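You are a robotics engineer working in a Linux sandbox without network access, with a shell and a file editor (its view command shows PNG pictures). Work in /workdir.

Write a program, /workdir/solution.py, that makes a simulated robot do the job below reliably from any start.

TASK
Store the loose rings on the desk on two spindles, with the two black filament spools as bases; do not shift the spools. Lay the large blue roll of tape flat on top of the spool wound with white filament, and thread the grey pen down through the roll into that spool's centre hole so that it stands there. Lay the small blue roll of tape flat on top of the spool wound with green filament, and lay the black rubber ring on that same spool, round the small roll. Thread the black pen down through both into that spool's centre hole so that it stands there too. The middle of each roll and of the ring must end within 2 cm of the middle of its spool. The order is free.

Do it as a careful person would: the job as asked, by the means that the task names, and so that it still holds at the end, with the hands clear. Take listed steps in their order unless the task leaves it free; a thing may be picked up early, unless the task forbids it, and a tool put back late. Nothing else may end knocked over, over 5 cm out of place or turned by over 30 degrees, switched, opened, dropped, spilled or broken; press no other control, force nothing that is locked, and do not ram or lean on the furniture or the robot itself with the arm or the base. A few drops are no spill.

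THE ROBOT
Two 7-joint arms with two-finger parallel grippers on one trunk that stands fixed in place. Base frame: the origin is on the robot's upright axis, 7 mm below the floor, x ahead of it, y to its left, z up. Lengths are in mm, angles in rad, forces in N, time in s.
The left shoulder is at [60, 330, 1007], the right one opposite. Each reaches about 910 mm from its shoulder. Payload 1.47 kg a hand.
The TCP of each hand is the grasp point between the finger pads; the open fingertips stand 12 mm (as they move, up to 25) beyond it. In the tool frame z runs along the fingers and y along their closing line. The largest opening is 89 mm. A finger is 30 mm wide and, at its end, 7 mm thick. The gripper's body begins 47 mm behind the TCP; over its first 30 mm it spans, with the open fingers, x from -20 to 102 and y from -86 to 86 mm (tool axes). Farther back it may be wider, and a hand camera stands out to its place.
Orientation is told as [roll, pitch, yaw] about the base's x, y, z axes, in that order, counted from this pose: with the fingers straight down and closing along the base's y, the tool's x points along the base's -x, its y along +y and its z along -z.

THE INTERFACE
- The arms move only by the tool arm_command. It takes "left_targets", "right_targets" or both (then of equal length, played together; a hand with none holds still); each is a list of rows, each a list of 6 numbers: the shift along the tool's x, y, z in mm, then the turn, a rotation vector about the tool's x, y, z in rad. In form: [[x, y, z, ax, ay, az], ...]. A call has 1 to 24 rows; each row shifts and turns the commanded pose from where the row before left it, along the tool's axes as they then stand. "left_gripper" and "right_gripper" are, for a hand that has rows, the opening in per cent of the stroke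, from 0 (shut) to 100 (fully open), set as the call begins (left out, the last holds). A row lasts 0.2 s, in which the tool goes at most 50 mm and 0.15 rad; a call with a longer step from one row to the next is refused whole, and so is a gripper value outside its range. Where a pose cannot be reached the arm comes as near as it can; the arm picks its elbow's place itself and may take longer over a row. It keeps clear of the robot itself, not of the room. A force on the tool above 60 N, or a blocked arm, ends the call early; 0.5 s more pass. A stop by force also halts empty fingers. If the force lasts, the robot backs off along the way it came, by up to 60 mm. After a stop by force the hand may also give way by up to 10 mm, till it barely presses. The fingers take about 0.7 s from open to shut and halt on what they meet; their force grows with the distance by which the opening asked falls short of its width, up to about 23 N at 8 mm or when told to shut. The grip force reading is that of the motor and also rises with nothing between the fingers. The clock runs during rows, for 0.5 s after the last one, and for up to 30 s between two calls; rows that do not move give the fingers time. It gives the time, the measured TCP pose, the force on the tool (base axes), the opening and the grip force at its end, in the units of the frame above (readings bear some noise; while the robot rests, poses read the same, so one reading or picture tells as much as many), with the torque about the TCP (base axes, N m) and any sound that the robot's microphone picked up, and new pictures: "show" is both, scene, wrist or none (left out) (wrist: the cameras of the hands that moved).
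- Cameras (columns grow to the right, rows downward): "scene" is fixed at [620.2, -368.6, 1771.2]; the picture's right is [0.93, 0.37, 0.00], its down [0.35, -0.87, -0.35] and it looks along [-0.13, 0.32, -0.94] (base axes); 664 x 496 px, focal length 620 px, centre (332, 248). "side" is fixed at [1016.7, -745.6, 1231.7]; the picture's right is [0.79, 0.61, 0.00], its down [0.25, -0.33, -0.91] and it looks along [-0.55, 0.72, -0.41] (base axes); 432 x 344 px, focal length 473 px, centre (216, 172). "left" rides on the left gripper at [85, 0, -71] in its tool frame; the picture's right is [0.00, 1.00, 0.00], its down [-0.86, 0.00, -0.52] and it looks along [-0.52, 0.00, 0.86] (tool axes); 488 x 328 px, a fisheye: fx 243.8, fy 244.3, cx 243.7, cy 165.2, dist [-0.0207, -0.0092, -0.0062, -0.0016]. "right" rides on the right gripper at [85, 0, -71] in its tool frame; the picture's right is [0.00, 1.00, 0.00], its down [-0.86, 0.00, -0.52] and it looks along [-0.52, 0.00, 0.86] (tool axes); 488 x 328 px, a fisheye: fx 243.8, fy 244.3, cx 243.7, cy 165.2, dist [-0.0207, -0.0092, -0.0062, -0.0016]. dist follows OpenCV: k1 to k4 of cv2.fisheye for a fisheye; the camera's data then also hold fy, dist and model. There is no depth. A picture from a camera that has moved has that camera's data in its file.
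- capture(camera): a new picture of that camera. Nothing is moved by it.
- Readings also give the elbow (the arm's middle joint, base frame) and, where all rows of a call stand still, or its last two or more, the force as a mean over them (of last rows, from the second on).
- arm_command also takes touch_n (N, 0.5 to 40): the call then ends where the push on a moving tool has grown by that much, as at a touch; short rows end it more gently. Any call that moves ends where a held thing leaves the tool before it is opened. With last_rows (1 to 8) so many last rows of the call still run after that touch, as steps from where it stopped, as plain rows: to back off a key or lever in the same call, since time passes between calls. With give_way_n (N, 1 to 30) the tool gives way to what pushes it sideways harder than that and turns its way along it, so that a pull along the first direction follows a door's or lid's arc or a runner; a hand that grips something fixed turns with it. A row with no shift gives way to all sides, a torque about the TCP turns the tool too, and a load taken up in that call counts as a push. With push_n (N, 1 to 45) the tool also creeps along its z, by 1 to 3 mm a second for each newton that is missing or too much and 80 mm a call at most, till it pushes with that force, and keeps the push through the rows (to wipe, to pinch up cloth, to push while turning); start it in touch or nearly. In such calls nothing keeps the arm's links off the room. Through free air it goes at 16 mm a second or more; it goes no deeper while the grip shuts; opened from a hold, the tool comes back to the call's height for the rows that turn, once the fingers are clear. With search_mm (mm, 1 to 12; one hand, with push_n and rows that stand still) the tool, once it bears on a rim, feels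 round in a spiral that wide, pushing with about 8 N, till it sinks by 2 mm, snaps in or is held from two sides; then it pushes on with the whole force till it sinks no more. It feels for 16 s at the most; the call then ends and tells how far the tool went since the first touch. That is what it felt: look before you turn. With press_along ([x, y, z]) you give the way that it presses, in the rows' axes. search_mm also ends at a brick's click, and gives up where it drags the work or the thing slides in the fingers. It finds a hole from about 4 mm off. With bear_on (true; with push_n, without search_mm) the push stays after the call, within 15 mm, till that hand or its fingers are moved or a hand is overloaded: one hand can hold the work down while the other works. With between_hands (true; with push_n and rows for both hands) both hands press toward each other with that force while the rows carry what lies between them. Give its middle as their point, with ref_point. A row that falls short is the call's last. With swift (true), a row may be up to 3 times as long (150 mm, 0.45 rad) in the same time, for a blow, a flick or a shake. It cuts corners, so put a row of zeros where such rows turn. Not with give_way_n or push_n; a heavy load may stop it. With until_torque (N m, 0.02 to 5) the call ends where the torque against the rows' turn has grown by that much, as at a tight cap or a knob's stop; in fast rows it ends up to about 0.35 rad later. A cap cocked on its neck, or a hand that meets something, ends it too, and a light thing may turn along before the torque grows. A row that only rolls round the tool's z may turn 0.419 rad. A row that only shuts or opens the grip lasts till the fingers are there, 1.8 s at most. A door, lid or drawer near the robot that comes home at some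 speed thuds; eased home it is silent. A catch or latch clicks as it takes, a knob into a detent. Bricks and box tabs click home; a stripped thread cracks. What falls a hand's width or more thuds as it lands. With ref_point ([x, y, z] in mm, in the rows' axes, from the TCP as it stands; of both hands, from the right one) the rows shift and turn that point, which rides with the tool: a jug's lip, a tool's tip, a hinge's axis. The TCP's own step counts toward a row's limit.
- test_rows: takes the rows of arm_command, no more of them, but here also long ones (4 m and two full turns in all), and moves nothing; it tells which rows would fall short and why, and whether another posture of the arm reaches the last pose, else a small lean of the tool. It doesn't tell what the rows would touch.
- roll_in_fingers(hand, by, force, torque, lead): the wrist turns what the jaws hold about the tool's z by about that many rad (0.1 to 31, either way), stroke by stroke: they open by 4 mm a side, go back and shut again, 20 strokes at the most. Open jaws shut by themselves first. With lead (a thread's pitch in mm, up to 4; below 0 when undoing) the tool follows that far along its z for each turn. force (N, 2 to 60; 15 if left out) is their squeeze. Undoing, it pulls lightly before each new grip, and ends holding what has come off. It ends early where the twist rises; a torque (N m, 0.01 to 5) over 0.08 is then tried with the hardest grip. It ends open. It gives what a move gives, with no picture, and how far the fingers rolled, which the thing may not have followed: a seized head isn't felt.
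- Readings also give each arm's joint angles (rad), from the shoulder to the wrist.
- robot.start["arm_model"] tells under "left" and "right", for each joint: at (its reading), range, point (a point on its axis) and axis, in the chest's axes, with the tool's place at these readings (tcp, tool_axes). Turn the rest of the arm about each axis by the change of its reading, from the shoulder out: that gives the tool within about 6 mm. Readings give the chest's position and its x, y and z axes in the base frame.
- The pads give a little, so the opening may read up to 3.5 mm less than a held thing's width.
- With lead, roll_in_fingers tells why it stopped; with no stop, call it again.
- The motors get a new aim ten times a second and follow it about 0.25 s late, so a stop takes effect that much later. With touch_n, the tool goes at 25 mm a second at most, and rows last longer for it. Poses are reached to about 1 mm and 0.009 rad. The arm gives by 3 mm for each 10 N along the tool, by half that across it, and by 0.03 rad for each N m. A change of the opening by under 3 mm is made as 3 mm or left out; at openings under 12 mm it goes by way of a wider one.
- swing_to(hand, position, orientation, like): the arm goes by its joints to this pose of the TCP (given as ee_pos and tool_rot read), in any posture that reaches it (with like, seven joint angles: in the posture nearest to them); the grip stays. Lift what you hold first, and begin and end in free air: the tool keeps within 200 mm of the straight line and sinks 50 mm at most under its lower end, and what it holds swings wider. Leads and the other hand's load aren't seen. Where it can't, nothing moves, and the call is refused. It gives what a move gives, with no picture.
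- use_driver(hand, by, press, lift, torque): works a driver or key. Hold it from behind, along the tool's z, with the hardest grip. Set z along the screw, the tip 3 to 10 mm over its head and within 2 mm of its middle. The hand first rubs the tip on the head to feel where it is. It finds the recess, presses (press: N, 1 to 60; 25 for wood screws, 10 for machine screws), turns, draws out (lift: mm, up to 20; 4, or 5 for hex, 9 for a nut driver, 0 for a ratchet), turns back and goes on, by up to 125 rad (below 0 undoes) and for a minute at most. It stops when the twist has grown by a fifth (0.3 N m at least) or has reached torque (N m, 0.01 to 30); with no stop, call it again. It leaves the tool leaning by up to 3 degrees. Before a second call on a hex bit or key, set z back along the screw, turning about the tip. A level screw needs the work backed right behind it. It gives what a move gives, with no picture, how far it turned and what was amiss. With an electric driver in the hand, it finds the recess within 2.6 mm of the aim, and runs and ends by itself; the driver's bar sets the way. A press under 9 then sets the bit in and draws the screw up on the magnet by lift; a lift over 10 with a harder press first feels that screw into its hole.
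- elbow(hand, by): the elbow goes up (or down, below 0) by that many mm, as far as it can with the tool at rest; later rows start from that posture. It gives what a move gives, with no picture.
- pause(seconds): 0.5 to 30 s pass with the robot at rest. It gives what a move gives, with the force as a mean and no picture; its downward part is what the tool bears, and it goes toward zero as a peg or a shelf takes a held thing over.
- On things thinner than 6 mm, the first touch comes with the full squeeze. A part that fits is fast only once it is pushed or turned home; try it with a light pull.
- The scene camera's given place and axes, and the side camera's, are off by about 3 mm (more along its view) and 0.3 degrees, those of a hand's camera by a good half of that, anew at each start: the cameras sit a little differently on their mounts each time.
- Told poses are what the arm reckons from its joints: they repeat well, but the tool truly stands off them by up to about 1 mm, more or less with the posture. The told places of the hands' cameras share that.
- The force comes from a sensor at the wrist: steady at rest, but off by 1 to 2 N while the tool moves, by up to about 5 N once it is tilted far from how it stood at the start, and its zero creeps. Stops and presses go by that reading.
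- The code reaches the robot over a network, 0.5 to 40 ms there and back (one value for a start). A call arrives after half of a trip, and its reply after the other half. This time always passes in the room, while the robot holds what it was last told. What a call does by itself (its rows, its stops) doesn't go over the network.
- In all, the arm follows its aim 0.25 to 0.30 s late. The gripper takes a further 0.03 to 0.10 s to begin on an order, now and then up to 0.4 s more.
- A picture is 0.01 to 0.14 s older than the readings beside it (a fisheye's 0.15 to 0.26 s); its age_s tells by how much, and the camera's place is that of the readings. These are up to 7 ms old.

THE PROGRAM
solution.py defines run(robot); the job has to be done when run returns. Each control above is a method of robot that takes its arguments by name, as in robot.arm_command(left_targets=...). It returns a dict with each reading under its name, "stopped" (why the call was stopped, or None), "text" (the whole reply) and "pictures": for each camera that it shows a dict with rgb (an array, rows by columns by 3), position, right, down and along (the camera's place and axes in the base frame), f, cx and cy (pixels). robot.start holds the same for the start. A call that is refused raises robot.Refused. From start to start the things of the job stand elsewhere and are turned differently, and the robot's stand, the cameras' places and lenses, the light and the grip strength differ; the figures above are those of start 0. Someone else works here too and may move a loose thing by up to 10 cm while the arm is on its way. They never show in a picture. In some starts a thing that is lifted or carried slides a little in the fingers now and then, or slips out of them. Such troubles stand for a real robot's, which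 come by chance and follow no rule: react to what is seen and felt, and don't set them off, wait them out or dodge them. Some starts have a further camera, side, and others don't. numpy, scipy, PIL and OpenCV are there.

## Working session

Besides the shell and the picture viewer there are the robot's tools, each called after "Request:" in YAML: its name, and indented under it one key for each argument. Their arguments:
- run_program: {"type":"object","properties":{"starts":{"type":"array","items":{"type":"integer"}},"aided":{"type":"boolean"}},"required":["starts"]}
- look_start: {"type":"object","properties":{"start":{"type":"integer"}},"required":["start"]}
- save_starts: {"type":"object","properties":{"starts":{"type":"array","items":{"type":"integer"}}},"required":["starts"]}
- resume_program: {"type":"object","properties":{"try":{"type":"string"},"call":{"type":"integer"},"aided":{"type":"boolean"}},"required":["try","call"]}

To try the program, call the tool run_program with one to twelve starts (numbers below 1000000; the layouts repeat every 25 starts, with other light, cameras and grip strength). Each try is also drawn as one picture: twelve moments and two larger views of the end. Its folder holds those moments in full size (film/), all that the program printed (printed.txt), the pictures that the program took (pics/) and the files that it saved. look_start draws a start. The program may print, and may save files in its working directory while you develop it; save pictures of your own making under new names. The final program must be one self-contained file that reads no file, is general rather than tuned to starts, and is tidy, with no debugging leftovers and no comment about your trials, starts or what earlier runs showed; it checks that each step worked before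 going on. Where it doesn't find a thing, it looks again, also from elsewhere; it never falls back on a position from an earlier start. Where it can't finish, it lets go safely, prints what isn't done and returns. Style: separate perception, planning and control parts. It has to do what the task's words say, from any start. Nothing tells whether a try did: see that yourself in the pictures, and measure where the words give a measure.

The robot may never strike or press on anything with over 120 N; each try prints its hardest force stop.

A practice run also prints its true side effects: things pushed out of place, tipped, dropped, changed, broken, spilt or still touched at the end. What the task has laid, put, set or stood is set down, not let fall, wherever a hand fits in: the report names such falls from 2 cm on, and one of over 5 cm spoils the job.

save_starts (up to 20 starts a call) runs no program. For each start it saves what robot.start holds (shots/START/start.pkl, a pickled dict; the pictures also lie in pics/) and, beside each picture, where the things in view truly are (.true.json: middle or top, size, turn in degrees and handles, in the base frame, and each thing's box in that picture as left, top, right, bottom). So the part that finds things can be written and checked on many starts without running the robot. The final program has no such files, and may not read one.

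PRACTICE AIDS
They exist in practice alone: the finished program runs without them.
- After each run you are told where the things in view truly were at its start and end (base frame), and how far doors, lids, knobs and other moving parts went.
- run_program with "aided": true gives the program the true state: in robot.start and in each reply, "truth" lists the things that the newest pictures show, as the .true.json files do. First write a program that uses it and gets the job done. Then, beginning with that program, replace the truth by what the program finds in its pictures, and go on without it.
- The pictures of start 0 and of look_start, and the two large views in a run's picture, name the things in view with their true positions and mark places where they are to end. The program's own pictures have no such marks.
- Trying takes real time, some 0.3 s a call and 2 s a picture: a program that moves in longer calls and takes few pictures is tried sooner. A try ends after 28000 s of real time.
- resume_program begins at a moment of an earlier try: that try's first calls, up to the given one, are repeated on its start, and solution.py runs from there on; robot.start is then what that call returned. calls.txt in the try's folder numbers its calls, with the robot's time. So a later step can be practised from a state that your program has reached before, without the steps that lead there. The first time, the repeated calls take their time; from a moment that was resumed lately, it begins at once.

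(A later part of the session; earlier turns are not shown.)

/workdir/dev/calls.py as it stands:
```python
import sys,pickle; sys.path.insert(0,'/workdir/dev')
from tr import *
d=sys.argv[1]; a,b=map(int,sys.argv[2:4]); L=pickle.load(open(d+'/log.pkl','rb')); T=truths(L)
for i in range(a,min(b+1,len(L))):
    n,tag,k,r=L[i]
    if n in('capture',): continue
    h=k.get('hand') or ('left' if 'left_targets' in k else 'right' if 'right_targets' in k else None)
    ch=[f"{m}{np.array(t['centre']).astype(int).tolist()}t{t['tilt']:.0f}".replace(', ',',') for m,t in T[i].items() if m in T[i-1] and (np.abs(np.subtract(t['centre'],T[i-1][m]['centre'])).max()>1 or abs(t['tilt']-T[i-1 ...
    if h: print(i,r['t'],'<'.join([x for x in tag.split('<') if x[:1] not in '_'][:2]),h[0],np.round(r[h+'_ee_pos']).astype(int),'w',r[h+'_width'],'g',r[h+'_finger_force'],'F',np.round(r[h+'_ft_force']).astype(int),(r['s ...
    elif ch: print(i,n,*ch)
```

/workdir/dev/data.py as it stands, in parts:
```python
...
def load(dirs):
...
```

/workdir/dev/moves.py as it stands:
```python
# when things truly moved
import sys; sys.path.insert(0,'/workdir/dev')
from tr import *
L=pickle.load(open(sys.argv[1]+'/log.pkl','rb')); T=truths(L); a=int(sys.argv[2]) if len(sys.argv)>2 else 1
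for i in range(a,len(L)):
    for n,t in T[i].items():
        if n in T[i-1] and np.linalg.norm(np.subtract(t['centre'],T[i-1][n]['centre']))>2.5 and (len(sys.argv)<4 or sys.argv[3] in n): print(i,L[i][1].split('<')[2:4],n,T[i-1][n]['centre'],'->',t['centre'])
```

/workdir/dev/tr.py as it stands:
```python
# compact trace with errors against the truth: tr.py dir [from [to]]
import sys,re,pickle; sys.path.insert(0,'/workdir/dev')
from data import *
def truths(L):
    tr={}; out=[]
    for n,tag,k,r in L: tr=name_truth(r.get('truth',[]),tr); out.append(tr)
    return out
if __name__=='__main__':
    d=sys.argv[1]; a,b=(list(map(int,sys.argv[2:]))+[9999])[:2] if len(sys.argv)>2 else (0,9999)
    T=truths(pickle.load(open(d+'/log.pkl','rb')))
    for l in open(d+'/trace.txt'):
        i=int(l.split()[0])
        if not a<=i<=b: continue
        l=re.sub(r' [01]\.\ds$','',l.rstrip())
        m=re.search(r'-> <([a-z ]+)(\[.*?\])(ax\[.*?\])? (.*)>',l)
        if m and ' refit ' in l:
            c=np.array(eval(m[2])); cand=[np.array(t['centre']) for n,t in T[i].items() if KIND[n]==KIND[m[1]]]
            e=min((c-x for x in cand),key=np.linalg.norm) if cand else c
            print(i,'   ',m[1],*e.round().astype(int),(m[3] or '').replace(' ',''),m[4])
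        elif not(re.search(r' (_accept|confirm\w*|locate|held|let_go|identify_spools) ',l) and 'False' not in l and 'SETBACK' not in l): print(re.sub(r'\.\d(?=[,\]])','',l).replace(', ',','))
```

```bash
cd /workdir && cat src/4_job.py
```

```text
# ======================================================================================
# The job
# ======================================================================================

ROUNDS = 30
TRIES_PER_THING = 9
APPROACHES_PER_TRY = 6
SLANTS = (0.2, 0.4, 0.6, 0.75, 0.9, 1.05)


class Job:
    """Stores one thing after the other; after any setback it lets go and looks at everything anew."""

    def __init__(self, robot):
        self.robot = robot
        self.arms = {hand: Arm(robot, hand) for hand in HANDS}
        scene = View(robot.start["pictures"]["scene"])
        self.world = World(find_desk(scene, USUAL_DESK_HEIGHT))
        self.tracker, self.planner = Tracker(self.world), Planner(self.world, self.arms, scene.eye)
        self.parked, self.lost_at = set(), {}
        self.tries = dict.fromkeys(BASE_OF, 0)
        self.round = 0

    def run(self):
        for self.round in range(ROUNDS):
            try:
                self.let_go()
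                self.survey()
                if not self.next_thing():
                    break
                while name := self.next_thing():
                    self.tries[name] += 1
                    self.store(name)
            except Setback as setback:
                print(f"Setback: {setback}.")
        with suppress(Setback):
            self.let_go()
            self.park(*HANDS)
        for name in self.undone():
            print(f"Not done: the {name} is not on the {BASE_OF[name]}" + ", and was not found" * (name not in self.world.things))

    def undone(self):
        return [name for name in BASE_OF if not self.world.is_stored(name)]

    def next_thing(self):
        return next((name for name in self.undone() if name in self.world.things and self.tries[name] < TRIES_PER_THING), None)

    # ---------------------------------------------------------------- getting about

    def travel(self, hand, posture):
        arm = self.arms[hand]
        if np.abs(posture - arm.posture).max() > 0.01:
            for stop in self.planner.route(hand, posture, arm.opening):
                arm.swing(stop)

    def park(self, *hands):
        for hand in hands:
            if hand not in self.parked:
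                self.travel(hand, self.planner.parking(hand))
                self.parked.add(hand)

    def reach_out(self, hand, posture):
        """Brings one arm into a posture, with the other one out of the way."""
        self.park(other_hand(hand))
        self.parked.discard(hand)
        self.travel(hand, posture)
        return self.arms[hand]

    # ---------------------------------------------------------------- looking

    def look(self, arm):
        return Sight(arm.picture(), self.world.desk)

    def look_at(self, point, slant, distance, variant=0):
        """A hand camera's sight of a point, at about this slant; other variants look from other sides."""
        hands_out = [hand for hand in HANDS if hand not in self.parked]
        for angle, hands in product(sorted(SLANTS, key=lambda angle: abs(angle - slant)), (hands_out, HANDS)):
            options = self.planner.viewpoints(point, hands, angle, distance)
            if options:
                return self.look(self.reach_out(*options[variant % len(options)]))
        raise Setback("no hand camera can be brought there")

    def survey(self):
        """Finds out where everything is."""
        self.park(*HANDS)
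        view = View(self.robot.capture(camera="scene")["pictures"]["scene"])
        if self.tracker.knows_spools:
            self.survey_again(Sight(view, self.world.desk))
        else:
            self.world.desk, self.world.things = find_desk(view, USUAL_DESK_HEIGHT), {}
            self.survey_afresh(Sight(view, self.world.desk))

    def survey_afresh(self, scene):
        if toy := scene.toy():
            self.world.note(toy)
        unseen = [name for name in (*SPOOLS, *BASE_OF) if not self.tracker.locate(scene, name)]
        if not all(self.look_for(name) for name in unseen if name in SPOOLS):
            raise Setback("the spools were not both found")
        self.tracker.identify_spools([self.look_at(self.world.things[name].top, 0.8, 260.0, self.round) for name in SPOOLS])
        for name in BASE_OF:
            if name in unseen:
                self.look_for(name)

    def survey_again(self, scene):
        """What has been handled may lie anyhow, so the scene picture does not suffice for it."""
        seen = [name for spool in SPOOLS for name in self.inspect(spool)]
        in_scene = {name: self.tracker.locate(scene, name) for name in (*SPOOLS, *BASE_OF) if name not in seen}
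        for name, found in in_scene.items():
            if self.tries.get(name) or not found:
                found |= self.look_for(name)
            if not found and name in SPOOLS:
                raise Setback(f"the {name} was not found")
            if not found:
                self.world.forget(name)

    def inspect(self, spool):
        """Looks closely at a spool and what should be on it. Returns the names of those that are there."""
        seen, stack = set(), [thing.name for thing in self.world.stack(spool)]
        for variant in range(3):
            sight = self.look_at(self.world.things[spool].top, 0.6, 310.0, variant)
            if self.tracker.confirm_stack(sight, spool).quality > FAIR:
                seen.add(spool)
            seen.update([name for name in stack[1:] if name not in seen and self.tracker.confirm(sight, name)])
            if len(seen) == len(stack):
                break
        for name in set(stack[1:]) - seen:
            self.lose(self.world.things[name])
        return seen

    def lose(self, thing):
        self.lost_at[thing.name] = thing.foot
        self.world.forget(thing.name)

    def look_for(self, name):
        """Looks from three sides at the likely places of a thing, then all over. Tells whether it was found."""
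        desk = self.world.desk
        places = [thing.centre for thing in self.world.others() if thing.name == name]
        places += [self.lost_at[name]] if name in self.lost_at else []
        for place in (*places, *desk.quarters()):
            with suppress(Setback):
                sights = [self.look_at(desk.below(place) + UP * 30.0, slant, 310.0, self.round % 3 + side)
                          for side, slant in enumerate((0.4, 0.6, 0.4))]
                if self.tracker.pinpoint(sights, name):
                    return True
        return False

    # ---------------------------------------------------------------- handling

    def store(self, name):
        """Takes a thing to its spool, or makes a move that prepares for it."""
        for approach in range(APPROACHES_PER_TRY):
            grasp, goal = self.planner.next_move(name)
            try:
                if self.pick_up(grasp, goal):
                    self.carry(self.arms[grasp.hand], goal)
                    self.put_down(self.arms[grasp.hand], goal)
                    return
            except Setback as setback:
                if not isinstance(setback, Slip) or self.tries[name] > 2:
                    self.planner.failed.append(grasp)
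                raise
            if approach > 2:
                self.planner.failed.append(grasp)
        raise Setback(f"the {name} could not be gripped")

    def pick_up(self, grasp, goal):
        """Comes down on a thing, looking at it at every stop, and grips it. Tells whether it is held."""
        name = grasp.thing.name
        arm = self.reach_out(grasp.hand, grasp.posture)
        arm.set_opening(grasp.opening)
        sight = self.look(arm)
        if not self.tracker.locate(sight, name):
            raise Setback(f"the {name} is no longer where it was")
        self.tracker.confirm_neighbours(sight, name)
        grasp = self.planner.adjusted(grasp, goal)
        if not grasp:
            return False
        above, look = way_out(grasp.pose)
        arm.glide(above)
        if self.lies_ready(arm, grasp) and self.descend(arm, grasp) and self.lies_ready(arm, grasp):
            arm.set_opening(GRIPS[name].during)
            if arm.is_gripping and abs(arm.opening - GRIPS[name].width) < 6.0:
                arm.held, arm.trail = grasp.held, [arm.aim]
                return True
            arm.set_opening(grasp.opening)
        arm.glide(above, look)
        return False

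    def lies_ready(self, arm, grasp):
        name = grasp.thing.name
        return (self.tracker.confirm(self.look(arm), name, 3.0)
                and level_distance(self.world.things[name].centre, grasp.thing.centre) < 7.0)

    def descend(self, arm, grasp):
        """Lowers the open fingers to a grasp, feeling for the desk where they come close to it."""
        desk = self.world.desk
        tip = lowest_fingertip(grasp.pose, grasp.opening)
        probing = tip[2] < desk.height + 4.0 and desk.inset(tip) > 8.0
        touched = (arm.feel(shifted(grasp.pose, UP * 5.0), 5.0, 4.0)
                   or arm.feel(shifted(grasp.pose, -UP * 9.0 * probing), 1.0, 2.0))
        rise = arm.pose[2, 3] - grasp.pose[2, 3] + (tip[2] - desk.height if probing else 1.5) if touched else 0.0
        if rise > 6.0:
            return False
        if probing:
            self.world.set_desk_height(desk.height + rise)
        if touched or probing:
            arm.glide(shifted(grasp.pose, UP * rise))
        return True

    def carry(self, arm, goal):
        """Takes what an arm holds to just over its goal, once it is seen to sit well in the fingers."""
        way = self.plan_carry(arm, goal)
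        first_legs = 2 if goal.is_upright_pen else 1
        arm.carry(way[:first_legs])
        arm.carry(self.plan_carry(arm, goal) if self.seat_has_changed(arm) else way[first_legs:])

    def plan_carry(self, arm, goal):
        way = self.planner.carry(arm.hand, arm.posture, arm.held, goal)
        if not way:
            raise Setback(f"there is no way to carry the {goal.name}")
        return way

    def seat_has_changed(self, arm):
        """Takes note of how a held thing sits. Sliding and swinging look alike in a pen, so it feels for the desk too."""
        sight, pose, aim = self.look(arm), arm.pose, arm.aim
        if self.tracker.seat(sight, arm.held, pose) is arm.held:
            return False
        height = arm.held.moved(pose).foot[2] - self.world.desk.height
        if arm.held.moved(pose).is_upright_pen and height < 25.0:
            if arm.feel(shifted(aim, -UP * (height + 4.0)), 1.0, 1.5):
                slide = arm.held.moved(arm.pose).foot[2] - self.world.desk.height
                arm.held = replace(arm.held, centre=arm.held.centre - slide * arm.held.axis)
            arm.glide(aim)
        arm.held = self.tracker.seat(sight, arm.held, pose)
        return True

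    def put_down(self, arm, goal):
        """Sets a held thing down at its goal and checks that it stays there."""
        name = goal.name
        if spool := self.world.base_under(goal):
            sight = self.look(arm)
            stack = self.tracker.confirm_stack(sight, spool, [arm.held.moved(arm.pose)])
            if stack.in_view > 0.5 and stack.quality < FAINT:
                raise Setback(f"the {spool} is no longer where it was")
            if name not in PENS:
                arm.held = self.tracker.seat(sight, arm.held, arm.pose)
            goal = self.world.goal(name)
        if not any(self.lower(arm, entry, final, goal) for entry, final in descents(arm.held, goal, arm.aim[:3, :3])):
            raise Setback(f"the {name} did not go down to its place")
        self.world.note(replace(goal, centre=arm.held.moved(arm.pose).centre * LEVEL + goal.centre * UP))
        self.release(arm)
        if not self.tracker.confirm(self.look(arm), name):
            raise Setback(f"the {name} is not seen where it was set down")

    def lower(self, arm, entry, final, goal):
        """Lowers a held thing until it bears. Tells whether that was at its goal; if not, it is raised again."""
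        hover = shifted(entry, UP * self.planner.hover_height(goal))
        arm.glide(hover)
        if not arm.feel(shifted(entry, UP * 5.0), 3.0, 3.0):
            if entry is not final:
                arm.glide(shifted(final, UP * 4.0), stride=3.0)
            arm.feel(shifted(final, -UP * 8.0), 1.0, 2.5)
        if arm.pose[2, 3] - final[2, 3] < (22.0 if goal.is_upright_pen else 9.0):
            return True
        arm.glide(hover)
        return False

    def release(self, arm):
        """Opens the fingers, at first only a little so that the thing can settle, and draws the hand back."""
        grip, arm.held = GRIPS[arm.held.name], None
        arm.set_opening(grip.width + 4.3)
        arm.rest(1.5)
        arm.set_opening(grip.after)
        way = way_out(arm.aim)
        while way and arm.kinematics.follow(arm.posture, way) is None:
            way = way[:-1]
        if way:
            arm.glide(*way)

    def let_go(self):
        """Frees the hands. What is still held goes back; what fell over its goal is looked for there first."""
        for arm in self.arms.values():
            if arm.held and arm.is_gripping:
                with suppress(Setback):
                    arm.glide(*arm.trail[:0:-1], shifted(arm.trail[0], UP * 6.0))
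                    arm.feel(arm.trail[0], 1.0, 3.0)
            if arm.held:
                thing, goal = arm.held.moved(arm.pose), self.world.goal(arm.held.name)
                if level_distance(thing.foot, goal.foot) < 10.0:
                    self.world.note(goal)
                else:
                    self.lose(thing)
                self.release(arm)


def run(robot):
    Job(robot).run()
```

```bash
cd /workdir && sed -n 298,324p src/2_planning.py; cat dev/rec.py dev/t_pin.py dev/res.py; cat runs/027_start56/printed.txt | head -60
```

```text
    def parking(self, hand):
        return self.arms[hand].kinematics.folded(self.parking_headings[hand], self.arms[hand].posture[6])

    def _parking_heading(self, hand):
        """The heading to which the folded arm can turn to be off the work area and out of the scene camera's sight."""
        headings, rolls = np.linspace(0.3, -1.7, 21), np.linspace(-2.4, 2.4, 4)
        postures = np.array([self.arms[hand].kinematics.folded(*pair) for pair in product(headings, rolls)])
        centres, radii = self._body(hand, postures, FULL_OPENING)
        centres, radii = centres[:, BASE_BALLS:].reshape(len(headings), -1, 3), np.tile(radii[BASE_BALLS:], len(rolls))
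        area = self.world.desk.to_base(list(product(np.linspace(0, WORK_AREA_LENGTH, 6),
                                                    np.linspace(0, DESK_DEPTH, 6), [0.0])))
        sight = np.concatenate([*np.linspace(area, self.scene_eye, 12), area + UP * 350.0])
        aside = np.array([(cdist(body, sight).min(1) - radii).min() for body in centres])
        room = np.minimum.accumulate(self.gaps(centres, radii).min(1))
        return headings[np.argmax(np.minimum(aside, 130.0) + 3 * np.minimum(room, 50.0) - 1000.0 * (room < TRAVEL_MARGIN)
                                  - 20 * np.abs(headings))]

    def viewpoints(self, point, hands, slant, distance):
        """Pairs of hand and posture whose camera looks at a point at a slant.

        The nearest comes first; each further one is as far as can be from those before it.
        """
        sight = np.array([-np.sin(CAMERA_FREE_SIGHT), 0.0, np.cos(CAMERA_FREE_SIGHT)])
        rotations = turn(UP, np.radians(np.arange(0, 360, 15))) @ FINGERS_DOWN @ turn((0.0, 1.0, 0.0), CAMERA_FREE_SIGHT - slant)
        poses = make_pose(rotations, point - rotations @ (CAMERA_PLACE + distance * sight))
        options = []
        for hand in hands:


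# ---- development recorder ----
class _Rec:
    def __init__(s,robot):
        s._r=robot; s.start=robot.start; s.Refused=robot.Refused; s.log=[('start','',{},robot.start)]
    def __getattr__(s,n):
        f=getattr(s._r,n)
        def g(**k):
            import sys
            fr=sys._getframe(1); st=[]
            while fr and len(st)<9: st.append(fr.f_code.co_name); fr=fr.f_back
            r=f(**k); s.log.append((n,'<'.join(x for x in st if x not in('w','g')),k,r))
            return r
        return g
_run=run
def run(robot):
    import pickle,time
    r=_Rec(robot); ev=[]; out=open('trace.txt','w')
    def brief(x):
        if isinstance(x,Thing): return f'{x.name}{x.centre.round(1).tolist()}'+(f'ax{x.axis.round(2).tolist()}' if x.tilt>.005 else '')
        if isinstance(x,Sighting): return f'<{brief(x.thing)} v{x.in_view:.2f} e{x.edges:.2f} c{x.colour:.2f}>'
        if isinstance(x,Grasp): return f'G({x.hand} cost{x.cost:.1f} lean{np.degrees(np.arcsin(x.pose[2,0])):.0f} o{x.opening:.0f} {x.pose[:3,3].round().tolist()})'
        if isinstance(x,(list,tuple)): return '['+' '.join(filter(None,map(brief,x)))+']'
        if isinstance(x,(str,bool,np.bool_,type(None))): return str(x)
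        if isinstance(x,float): return f'{x:.2f}'
        return ''
    depth=[0]
    def wrap(cls,n):
        f=getattr(cls,n)
        def w(self,*a,**k):
            t=time.process_time(); depth[0]+=1
            try: v=f(self,*a,**k)
            except Setback as e: v='SETBACK '+str(e); raise
            except Exception as e: v='ERROR'; raise
            finally:
                depth[0]-=1
                print(len(r.log)-1,' '*depth[0]+n,brief(a[:2]),'->',brief(v),'%.1fs'%(time.process_time()-t),file=out,flush=True)
                if isinstance(v,Sighting): ev.append((len(r.log)-1,n,v.thing.name,v.thing.centre,v.thing.axis,v.in_view,v.edges,v.colour))
            return v
        setattr(cls,n,w)
    for cls,ns in ((Sight,'refit greenness spindle_length'),(Tracker,[n for n in vars(Tracker) if n[0]!='_']+['_accept']),(Planner,'next_move adjusted relay'),(World,'set_desk_height'),(Job,'survey look_for store pick_up descend put_down lower let_go')):
        for n in (ns.split() if isinstance(ns,str) else ns): wrap(cls,n)
    try: _run(r)
    finally: pickle.dump(r.log,open('log.pkl','wb')); pickle.dump(ev,open('ev.pkl','wb'))
# replay of the multi-view searches of runs
import sys; sys.path.insert(0,'/workdir/dev')
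from common import *
import re
ims=[]
def cases(dirs):
    for d in dirs:
        d,_,only=d.partition(':')
        if d=='old':
            g=[]
            for r in pickle.load(open('/tmp/perch.pkl','rb')):
                if r['cam']!='scene': g.append(r); continue
                n={(27,154):RING,(30,70):BLACK_PEN,(30,137):RING,(31,70):BLACK_PEN,(31,121):RING,(33,113):BLACK_PEN,(33,145):LARGE_ROLL,(35,42):GREY_PEN,(35,74):BLACK_PEN}.get((r['s'],r['i']))
                if n: yield n,g[-3:]
            continue
        R=load([d]); C={r['i']:r for r in R}
        for i,n in re.findall(r'(\d+) +pinpoint \[\[\] ([a-z ]+)\]',open(d+'/trace.txt').read()):
            if only and i not in only.split(','): continue
            yield n,[r for r in R if r['i']<=int(i)][-3:]
if __name__=='__main__':
  for n,g in cases(sys.argv[1:]):
    r=g[-1]; T=tthings(r); d=tdesk(r['s']); d.corner[2]=T[WHITE_SPOOL].foot[2]
    S=[Sight(mkview(x),d) for x in g]; w=World(d,{m:t for m,t in T.items() if m!=n}); K=Tracker(w); got=[]
    tb=K._take_best; K._take_best=lambda ss,*a:(got.extend(ss),tb(ss,*a))[1]
    ok=K.pinpoint(S,n); got.sort(key=lambda s:-s.quality)
    print(r['s'],r['i'],n,'h%.0f'%(T[n].centre[2]-d.height),np.subtract(r['truth'][n]['foot_top_z'],d.height).round(),ok and (w.things[n].centre-T[n].centre).round(),' '.join('%.2f/%.0f/v%.1f'%(x.quality,np.linalg.norm(x.thing.centre-T[n].centre),x.in_view) for x in got[:5]))
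    ims+=[crop(x,y.view,[w.things.get(n,T[n])],w.others(n),70,2) for x,y in zip(g,S)]
  montage(ims[:36],6)
# outcome and weakest sightings of runs
import sys,re,pickle,glob; sys.path.insert(0,'/workdir/dev')
from tr import *
def state(T,n,b,z):
    t=T[n]; tilt=min(t['tilt'],180-t['tilt'])
    if 'pen' in n: return '(LYING)' if np.diff(t['foot_top_z'])[0]<100 else '(HIGH)' if t['foot_top_z'][0]>T[b]['foot_top_z'][0]+6 else ''
    return '(BAD)' if abs(t['centre'][2]-T[b]['centre'][2]-z)>3.5 or tilt>4 else ''
for d in sorted(sys.argv[1:],key=lambda d:(d[:8],int(d.split('start')[-1]))):
    L=pickle.load(open(d+'/log.pkl','rb')); T=truths(L); o=[]
    if T[-1]:
        c=lambda n,i=-1:np.array(T[i][n]['centre']); i0=min(i for i,t in enumerate(T) if 'green spool' in t)
        o=['%.0f'%np.linalg.norm((c(n)-c(b))[:2])+state(T[-1],n,b,z) for n,b,z in(('small roll','green spool',29.5),('rubber ring','green spool',30),('large roll','white spool',32.5),('black pen','green spool',48),('grey pen','white spool',48))]+['sp']+['%.0f'%np.linalg.norm(c(n)-c(n,i0)) for n in('white spool','green spool')]
    t=open(d+'/trace.txt').read()
    print(d[5:],len(L),*o,'| repick',len(re.findall(r'pick_up.*False',t)),'relower',len(re.findall(r'lower.*False',t)),'around',sum('look_for' in x[1] and x[0]=='capture' for x in L),'unconf',[m for m in re.findall(r'(\d+) +confirm \[(\w+).*False',t)],'|',open(d+'/printed.txt').read().replace('Setback: the ','').replace('\n',' ')[:400])
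Setback: DROP small roll on green spool.
Setback: DROP black pen on green spool.
Setback: the black pen slipped.
Setback: the black pen is no longer where it was.
Setback: the black pen is no longer where it was.
Setback: the black pen is no longer where it was.
Setback: the grey pen slipped.
Setback: there is no way to take the grey pen.
Setback: the grey pen is no longer where it was.
```

```bash
cd /workdir && cat dev/common.py dev/data.py dev/v.py | head -90; python3 dev/moves.py runs/027_start56 140 pen | head -50; grep -v -E 'refit|_accept' runs/027_start56/trace.txt | awk '$1>=185 && $1<=330' | cut -c1-170 | head -90
```

```text
import sys,time; sys.path.insert(0,'/workdir/dev')
from data import *
exec(open('/workdir/src/0_model.py').read()+open('/workdir/src/1_perception.py').read())
D=pickle.load(open('/workdir/dev/desk.pkl','rb'))
def tdesk(s):
    O,u,v,z=D[s%25]; return Desk(np.r_[O,z],np.array([[*u,0],[*v,0],[0,0,1.]]))
def tool(r):
    h=r['cam']; return make_pose(Rotation.from_euler('xyz',r['rd'][h+'_tool_rot']).as_matrix()@FINGERS_DOWN,r['rd'][h+'_ee_pos'])
CAMS={}
def mkview(r):
    return CAMS.setdefault((r['dir'],r['cam']),HandCamera()).view(r['pic'],tool(r),r['rd'][r['cam']+'_width']) if r['cam'] in HANDS else View(r['pic'])
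def tthings(r):
    out={}
    for n,t in r['truth'].items():
        a=np.radians(t['yaw']); ax=UP
        if n in PENS and np.diff(t['foot_top_z'])[0]<100: ax=np.array([np.cos(a),np.sin(a),0])
        out[n]=Thing(n,np.array(t['centre'],float),ax)
    return out
def draw(r,view,things,hid=(),k=1):
    im=gamma(r['pic']['rgb']).copy(); im[view.usable<.5]=im[view.usable<.5]//2+np.uint8([60,0,0]); im=cv2.resize(im,None,fx=k,fy=k,interpolation=cv2.INTER_CUBIC)
    for t in things:
        p=outline(t,view.eye)[0]
        for u in view.project(p[view.shows(p,[*things,*hid])]): cv2.circle(im,tuple(((u+.5)*k-.5).round().astype(int).tolist()),k//2,(0,255,0),-1)
    return im
def crop(r,v,things,hid=(),half=80,k=2):
    im=np.pad(draw(r,v,things,hid,k),((400,400),(400,400),(0,0))); x,y=np.clip(v.project(things[0].centre),0,r['pic']['rgb'].shape[1::-1]).astype(int)*k+400
    return im[y-half*k:y+half*k,x-half*k:x+half*k]
import pickle,glob,json,numpy as np,cv2,os
KIND={'rubber ring':'ball stand','small roll':'insulating tape','large roll':'masking tape','grey pen':'pen','black pen':'pen','white spool':'filament spool','green spool':'filament spool','red toy':'rubber stress toy'}
def name_truth(T,prev):
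    out=dict(prev)
    for n,k in KIND.items():
        c=[t for t in T if t['name']==k]
        if k in('pen','filament spool'):
            if len(c)==2: out[n]=c[n in('black pen','green spool')]
            elif len(c)==1 and n in prev:
                twins=[m for m in KIND if KIND[m]==k and m in prev]
                if min(twins,key=lambda m:np.linalg.norm(np.subtract(prev[m]['centre'],c[0]['centre'])))==n: out[n]=c[0]
        elif c: out[n]=c[0]
    return out
def load(dirs):
    R=[]
    for d in dirs:
        L=pickle.load(open(d+'/log.pkl','rb')); tr={}; s=int(d.split('start')[-1])
        for i,(n,tag,k,r) in enumerate(L):
            tr=name_truth(r.get('truth',[]),tr)
            if 't' in r: rd={a:b for a,b in r.items() if a not in('pictures','truth','text')}
            if n=='capture': R.append(dict(s=s,i=i,tag=tag,cam=k['camera'],pic=r['pictures'][k['camera']],truth=tr,rd=rd,dir=d))
    return R
def gamma(im,g=.6): return (255*(np.clip(im,0,255)/255.)**g).astype(np.uint8)
def montage(ims,n,f='/tmp/a.png'):
    ims=list(ims)
    while len(ims)%n: ims.append(ims[0]*0)
    m=np.vstack([np.hstack(ims[i:i+n]) for i in range(0,len(ims),n)]); cv2.imwrite(f,m[:,:,::-1] if m.ndim==3 else m)
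if __name__=='__main__':
    R=load(sorted(glob.glob('/workdir/runs/00[56]_*'))); pickle.dump(R,open('/workdir/dev/set1.pkl','wb')); print(len(R))
import sys; sys.path.insert(0,'/workdir/dev')
from data import *
R=load([sys.argv[1]]); ids=list(map(int,sys.argv[2:]))
montage([cv2.resize(gamma(r['pic']['rgb']),(488,328)) for r in R if r['i'] in ids],3 if len(ids)>4 else 2)
150 ['glide', 'carry'] black pen [471.0, -22.0, 738.0] -> [471.0, -22.0, 747.0]
151 ['glide', 'carry'] black pen [471.0, -22.0, 747.0] -> [503.0, -13.0, 818.0]
154 ['glide', 'carry'] black pen [503.0, -13.0, 818.0] -> [503.0, -13.0, 824.0]
155 ['glide', 'carry'] black pen [503.0, -13.0, 824.0] -> [535.0, -35.0, 824.0]
156 ['glide', '_drop'] black pen [535.0, -35.0, 824.0] -> [535.0, -35.0, 814.0]
157 ['glide', '_drop'] black pen [535.0, -35.0, 814.0] -> [540.0, -39.0, 813.0]
158 ['_drop', '_faulty'] black pen [540.0, -39.0, 813.0] -> [579.0, -74.0, 774.0]
191 ['glide', 'carry'] black pen [579.0, -74.0, 774.0] -> [579.0, -74.0, 784.0]
192 ['glide', 'carry'] black pen [579.0, -74.0, 784.0] -> [529.0, -82.0, 894.0]
193 ['glide', 'carry'] black pen [529.0, -82.0, 894.0] -> [530.0, -74.0, 894.0]
196 ['glide', 'carry'] black pen [530.0, -74.0, 894.0] -> [529.0, -73.0, 904.0]
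197 ['glide', 'carry'] black pen [529.0, -73.0, 904.0] -> [534.0, -79.0, 905.0]
198 ['glide', 'carry'] black pen [534.0, -79.0, 905.0] -> [532.0, -77.0, 805.0]
366 ['glide', 'carry'] grey pen [327.0, 4.0, 738.0] -> [327.0, 4.0, 748.0]
367 ['glide', 'carry'] grey pen [327.0, 4.0, 748.0] -> [376.0, 41.0, 821.0]
370 ['feel', 'seat_has_changed'] grey pen [376.0, 40.0, 821.0] -> [376.0, 40.0, 803.0]
371 ['glide', 'seat_has_changed'] grey pen [376.0, 40.0, 803.0] -> [376.0, 40.0, 820.0]
372 ['glide', 'carry'] grey pen [376.0, 40.0, 820.0] -> [376.0, 40.0, 804.0]
373 ['glide', 'let_go'] grey pen [376.0, 40.0, 804.0] -> [329.0, 2.0, 743.0]
374 ['feel', 'let_go'] grey pen [329.0, 2.0, 743.0] -> [328.0, 3.0, 739.0]
451 ['glide', 'carry'] grey pen [326.0, 2.0, 738.0] -> [326.0, 2.0, 747.0]
452 ['glide', 'carry'] grey pen [326.0, 2.0, 747.0] -> [351.0, -63.0, 818.0]
455 ['glide', 'carry'] grey pen [350.0, -63.0, 818.0] -> [350.0, -63.0, 882.0]
456 ['glide', 'carry'] grey pen [350.0, -63.0, 882.0] -> [665.0, -125.0, 882.0]
460 ['feel', 'lower'] grey pen [665.0, -125.0, 882.0] -> [666.0, -125.0, 811.0]
462 ['feel', 'lower'] grey pen [666.0, -125.0, 809.0] -> [666.0, -125.0, 803.0]
501 ['park', 'survey'] black pen [531.0, -76.0, 803.0] -> [468.0, -134.0, 738.0]
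532 ['glide', 'carry'] black pen [468.0, -134.0, 738.0] -> [468.0, -135.0, 748.0]
533 ['glide', 'carry'] black pen [468.0, -135.0, 748.0] -> [500.0, -72.0, 821.0]
537 ['feel', 'seat_has_changed'] black pen [502.0, -72.0, 820.0] -> [502.0, -71.0, 803.0]
538 ['glide', 'seat_has_changed'] black pen [502.0, -71.0, 803.0] -> [502.0, -72.0, 819.0]
539 ['glide', 'carry'] black pen [502.0, -72.0, 819.0] -> [502.0, -72.0, 829.0]
541 ['glide', 'carry'] black pen [502.0, -72.0, 828.0] -> [502.0, -72.0, 888.0]
542 ['glide', 'carry'] black pen [502.0, -72.0, 888.0] -> [616.0, 76.0, 887.0]
546 ['feel', 'lower'] black pen [616.0, 76.0, 888.0] -> [616.0, 76.0, 817.0]
547 ['feel', 'lower'] black pen [616.0, 76.0, 817.0] -> [616.0, 76.0, 808.0]
548 ['feel', 'lower'] black pen [616.0, 76.0, 808.0] -> [616.0, 76.0, 803.0]
185    set_desk_height [733.29] -> None 0.0s
186   descend [G(right cost3.2 lean57 o28 [541.0, -41.0, 764.0])] -> True 0.0s
188   confirm [black pen] -> True 0.1s
190  pick_up [G(right cost3.2 lean57 o28 [541.0, -39.0, 764.0]) black pen[666.4, -125.3, 803.7]] -> True 0.4s
195  seat [black pen[37.3, 0.0, 35.2]ax[-0.93, 0.0, -0.37]] -> black pen[33.2, -0.4, 39.1]ax[-0.88, 0.0, -0.48] 0.0s
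195  seat [black pen[37.3, 0.0, 35.2]ax[-0.93, 0.0, -0.37]] -> black pen[33.2, -0.4, 39.1]ax[-0.88, 0.0, -0.48] 0.0s
198 store [black pen] -> SETBACK the black pen slipped 1.3s
202 let_go [] -> None 0.0s
207  confirm_stack [white spool] -> <white spool[617.1, 75.4, 753.3] v2.52 e0.89 c1.00> 0.1s
207  confirm [large roll] -> True 0.1s
210  confirm_stack [green spool] -> <green spool[667.7, -123.4, 753.3] v3.32 e0.83 c0.99> 0.2s
210  confirm [rubber ring] -> True 0.1s
210  confirm [small roll] -> True 0.1s
210  locate [black pen] -> False 0.9s
210  locate [grey pen] -> True 0.0s
219   pinpoint [[] black pen] -> False 6.8s
230   pinpoint [[] black pen] -> True 6.9s
230  look_for [black pen] -> True 14.2s
230 survey [] -> None 15.9s
230  next_move [black pen] -> [G(left cost0.9 lean32 o28 [534.0, -70.0, 773.0]) black pen[666.4, -125.3, 803.3]] 0.4s
234   locate [black pen] -> False 1.0s
234  pick_up [G(left cost0.9 lean32 o28 [534.0, -70.0, 773.0]) black pen[666.4, -125.3, 803.3]] -> SETBACK the black pen is no longer where it was 1.0s
234 store [black pen] -> SETBACK the black pen is no longer where it was 1.4s
234 let_go [] -> None 0.0s
239  confirm_stack [white spool] -> <white spool[616.6, 73.1, 753.3] v2.51 e0.99 c1.00> 0.1s
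239  confirm [large roll] -> True 0.1s
242  confirm_stack [green spool] -> <green spool[666.6, -125.5, 753.3] v3.00 e0.85 c0.96> 0.2s
242  confirm [rubber ring] -> True 0.1s
242  confirm [small roll] -> True 0.1s
242  locate [black pen] -> False 0.9s
242  locate [grey pen] -> True 0.0s
251   pinpoint [[] black pen] -> False 7.2s
260   pinpoint [[] black pen] -> False 6.9s
270   pinpoint [[] black pen] -> True 5.9s
270  look_for [black pen] -> True 20.8s
270 survey [] -> None 22.5s
270  next_move [black pen] -> [G(left cost0.5 lean9 o28 [613.0, 98.0, 880.0]) black pen[666.4, -125.3, 803.3]] 0.4s
274   locate [black pen] -> False 0.9s
274  pick_up [G(left cost0.5 lean9 o28 [613.0, 98.0, 880.0]) black pen[666.4, -125.3, 803.3]] -> SETBACK the black pen is no longer where it was 1.0s
274 store [black pen] -> SETBACK the black pen is no longer where it was 1.3s
274 let_go [] -> None 0.0s
279  confirm_stack [white spool] -> <white spool[617.8, 73.9, 753.3] v2.33 e0.99 c0.99> 0.1s
279  confirm [large roll] -> True 0.1s
279  confirm [black pen] -> False 0.0s
282  confirm_stack [white spool] -> <white spool[616.3, 74.9, 753.3] v2.36 e0.95 c0.99> 0.1s
282  confirm [black pen] -> True 0.0s
285  confirm_stack [green spool] -> <green spool[666.8, -125.0, 753.3] v3.23 e0.82 c0.98> 0.2s
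285  confirm [rubber ring] -> True 0.1s
285  confirm [small roll] -> True 0.1s
285  locate [grey pen] -> True 0.0s
285 survey [] -> None 1.1s
285  next_move [black pen] -> [G(right cost2.3 lean-6 o28 [606.0, 103.0, 880.0]) black pen[666.4, -125.3, 803.3]] 0.8s
290   locate [black pen] -> False 0.9s
290  pick_up [G(right cost2.3 lean-6 o28 [606.0, 103.0, 880.0]) black pen[666.4, -125.3, 803.3]] -> SETBACK the black pen is no longer where it was 1.0s
290 store [black pen] -> SETBACK the black pen is no longer where it was 1.8s
290 let_go [] -> None 0.0s
295  confirm_stack [white spool] -> <white spool[615.8, 74.0, 753.3] v2.46 e0.93 c0.98> 0.1s
295  confirm [large roll] -> True 0.1s
295  confirm [black pen] -> False 0.1s
298  confirm_stack [white spool] -> <white spool[618.1, 73.9, 753.3] v2.44 e1.00 c0.99> 0.1s
298  confirm [black pen] -> False 0.1s
301  confirm_stack [white spool] -> <white spool[616.6, 73.5, 753.3] v2.44 e0.98 c0.99> 0.1s
301  confirm [black pen] -> False 0.1s
304  confirm_stack [green spool] -> <green spool[667.6, -125.7, 753.3] v2.99 e0.89 c0.97> 0.2s
304  confirm [rubber ring] -> True 0.1s
304  confirm [small roll] -> True 0.1s
304  locate [black pen] -> False 0.9s
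304  locate [grey pen] -> True 0.0s
313   pinpoint [[] black pen] -> False 7.1s
324   pinpoint [[] black pen] -> False 7.2s
```

```bash
cd /workdir && for s in 50 52; do echo == $s; n=$(grep -n "put_down.*no longer" runs/027_start$s/trace.txt | head -1 | cut -d: -f1); sed -n "$((n-9)),$((n+1))p" runs/027_start$s/trace.txt | cut -c1-210; done; n=$(grep -n "put_down.*did not go" runs/027_start50/trace.txt | head -1 | cut -d: -f1); sed -n "$((n-12)),$((n+1))p" runs/027_start50/trace.txt | cut -c1-210
```

```text
== 50
247   confirm [large roll] -> True 0.1s
249   descend [G(left cost2.0 lean-0 o42 [562.0, -85.0, 816.0])] -> True 0.0s
251    refit [[large roll[550.1, -39.7, 797.5]ax[-0.01, 0.02, 1.0]] 3.00] -> <large roll[550.4, -39.5, 797.5]ax[-0.01, 0.02, 1.0] v1.04 e0.97 c1.00> 0.1s
251    _accept [<large roll[550.4, -39.5, 797.5]ax[-0.01, 0.02, 1.0] v1.04 e0.97 c1.00>] -> True 0.0s
251   confirm [large roll] -> True 0.1s
253  pick_up [G(left cost2.0 lean-0 o42 [562.0, -85.0, 816.0]) large roll[565.1, -78.0, 799.5]] -> True 0.5s
256  seat [large roll[-0.0, 47.0, 17.5]] -> large roll[-0.0, 47.0, 17.5] 0.1s
259    refit [[white spool[565.1, -78.0, 767.0] large roll[550.4, -39.5, 797.5]ax[-0.01, 0.02, 1.0]] 4.00] -> <white spool[565.8, -80.0, 767.0] v1.35 e0.44 c0.23> 0.2s
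259   confirm_stack [white spool] -> <white spool[565.8, -80.0, 767.0] v1.35 e0.44 c0.23> 0.2s
259  put_down [large roll[565.1, -78.0, 799.5]] -> SETBACK the white spool is no longer where it was 0.2s
259 store [large roll] -> SETBACK the white spool is no longer where it was 1.6s
== 52
113   confirm [large roll] -> True 0.1s
115   descend [G(right cost1.7 lean-0 o42 [674.0, -17.0, 816.0])] -> True 0.0s
117    refit [[large roll[640.9, -49.9, 797.1]ax[-0.02, -0.02, 1.0]] 3.00] -> <large roll[640.6, -50.0, 797.1]ax[-0.02, -0.02, 1.0] v1.06 e0.98 c1.00> 0.1s
117    _accept [<large roll[640.6, -50.0, 797.1]ax[-0.02, -0.02, 1.0] v1.06 e0.98 c1.00>] -> True 0.0s
117   confirm [large roll] -> True 0.1s
119  pick_up [G(right cost1.7 lean-0 o42 [673.0, -17.0, 816.0]) large roll[619.7, -74.2, 797.8]] -> True 0.4s
122  seat [large roll[-0.0, 47.0, 17.5]] -> large roll[-0.0, 47.0, 17.5] 0.1s
125    refit [[white spool[619.7, -74.2, 765.3] large roll[640.6, -50.0, 797.1]ax[-0.02, -0.02, 1.0]] 4.00] -> <white spool[620.8, -75.1, 765.3] v1.21 e0.47 c0.18> 0.1s
125   confirm_stack [white spool] -> <white spool[620.8, -75.1, 765.3] v1.21 e0.47 c0.18> 0.1s
125  put_down [large roll[619.7, -74.2, 797.8]] -> SETBACK the white spool is no longer where it was 0.2s
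125 store [large roll] -> SETBACK the white spool is no longer where it was 1.3s
123   descend [G(right cost0.7 lean0 o42 [685.0, -107.0, 773.0])] -> True 0.0s
125    refit [[rubber ring[743.3, -106.6, 756.5]] 3.00] -> <rubber ring[743.1, -106.4, 756.5] v0.92 e0.76 c1.00> 0.1s
125    _accept [<rubber ring[743.1, -106.4, 756.5] v0.92 e0.76 c1.00>] -> True 0.0s
125   confirm [rubber ring] -> True 0.1s
127  pick_up [G(right cost0.7 lean0 o42 [684.0, -107.0, 773.0]) rubber ring[659.3, -220.6, 796.3]] -> True 0.5s
130  seat [rubber ring[-0.0, -59.0, 16.9]] -> rubber ring[-0.0, -59.0, 16.9] 0.0s
133    refit [[green spool[659.3, -220.6, 766.9] small roll[657.3, -220.5, 796.4]] 4.00] -> <green spool[661.9, -221.6, 766.9] v2.04 e0.79 c1.00> 0.1s
133   confirm_stack [green spool] -> <green spool[661.9, -221.6, 766.9] v2.04 e0.79 c1.00> 0.1s
133   seat [rubber ring[-0.0, -59.0, 16.9]] -> rubber ring[-0.0, -59.0, 16.9] 0.0s
136   lower [] -> False 0.0s
139   lower [] -> False 0.0s
142   lower [] -> False 0.0s
142  put_down [rubber ring[659.3, -220.6, 796.3]] -> SETBACK the rubber ring did not go down to its place 0.3s
142 store [rubber ring] -> SETBACK the rubber ring did not go down to its place 1.5s
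```

```bash
cd /workdir && python3 dev/calls.py runs/027_start50 126 143 | cut -c1-230; python3 - <<'E'
import sys; sys.path.insert(0,'dev')
from tr import *
import pickle
L=pickle.load(open('runs/027_start50/log.pkl','rb')); T=truths(L)
for i in (125,127,128,130,131,133,135,138,141): print(i,[(n,T[i][n]['centre'],T[i][n]['tilt'],T[i][n]['foot_top_z']) for n in('rubber ring','small roll')])
E
python3 dev/v.py runs/027_start50 125 130 133 122
```

```text
126 187.1 set_opening<pick_up r [ 685 -107  773] w 21.9 g 24.7 F [0 0 1] 
127 188.1 set_opening<pick_up r [ 685 -107  773] w 21.9 g 24.6 F [0 0 0] 
128 189.8 glide<carry r [ 684 -107  852] w 21.6 g 24.7 F [ 0  0 -2]  rubber ring[742,-106,834]t2
131 196.3 glide<carry r [ 722 -243  853] w 21.6 g 25.2 F [ 0  0 -1]  rubber ring[667,-225,828]t8
134 198.8 glide<lower r [ 713 -241  852] w 21.6 g 24.7 F [ 0  0 -2]  rubber ring[658,-222,828]t8
135 201.5 feel<lower r [ 713 -240  829] w 21.6 g 24.9 F [ 0  0 -1] row 11 : the force on the tool changed by  rubber ring[658,-222,805]t8
136 202.6 glide<lower r [ 713 -240  853] w 21.6 g 25.2 F [ 0  0 -2]  rubber ring[658,-222,829]t8
137 203.8 glide<lower r [ 708 -239  852] w 21.6 g 24.8 F [ 0  0 -2]  rubber ring[654,-220,828]t8
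138 206.6 feel<lower r [ 708 -238  828] w 21.6 g 24.7 F [0 0 0] row 11 : the force on the tool changed by  rubber ring[653,-220,804]t8
139 207.7 glide<lower r [ 708 -239  852] w 21.6 g 24.7 F [ 0  0 -2]  rubber ring[654,-220,828]t8
140 208.9 glide<lower r [ 718 -242  853] w 21.6 g 25.2 F [ 0  0 -2]  rubber ring[663,-224,828]t8
141 211.6 feel<lower r [ 717 -242  828] w 21.6 g 24.6 F [-1  0  0] row 11 : the force on the tool changed by  rubber ring[663,-224,804]t8
142 212.8 glide<lower r [ 718 -242  852] w 21.6 g 24.7 F [ 0  0 -2]  rubber ring[663,-224,828]t8
143 218.2 glide<let_go r [ 680 -133  852] w 21.6 g 25.2 F [ 0  0 -2]  rubber ring[735,-118,827]t8
125 [('rubber ring', [743.0, -106.0, 757.0], 0, [743.0, 771.0]), ('small roll', [660.0, -222.0, 796.0], 0, [787.0, 806.0])]
127 [('rubber ring', [743.0, -107.0, 757.0], 0, [743.0, 771.0]), ('small roll', [660.0, -222.0, 796.0], 0, [787.0, 806.0])]
128 [('rubber ring', [742.0, -106.0, 834.0], 2, [816.0, 852.0]), ('small roll', [660.0, -222.0, 796.0], 0, [787.0, 806.0])]
130 [('rubber ring', [743.0, -106.0, 834.0], 2, [816.0, 852.0]), ('small roll', [660.0, -222.0, 796.0], 0, [787.0, 806.0])]
131 [('rubber ring', [667.0, -225.0, 828.0], 8, [801.0, 855.0]), ('small roll', [660.0, -222.0, 796.0], 0, [787.0, 806.0])]
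133 [('rubber ring', [667.0, -225.0, 828.0], 8, [801.0, 854.0]), ('small roll', [660.0, -222.0, 796.0], 0, [787.0, 806.0])]
135 [('rubber ring', [658.0, -222.0, 805.0], 8, [778.0, 831.0]), ('small roll', [660.0, -222.0, 796.0], 0, [787.0, 806.0])]
138 [('rubber ring', [653.0, -220.0, 804.0], 8, [779.0, 830.0]), ('small roll', [660.0, -222.0, 796.0], 0, [787.0, 806.0])]
141 [('rubber ring', [663.0, -224.0, 804.0], 8, [778.0, 830.0]), ('small roll', [660.0, -222.0, 796.0], 0, [787.0, 806.0])]
```

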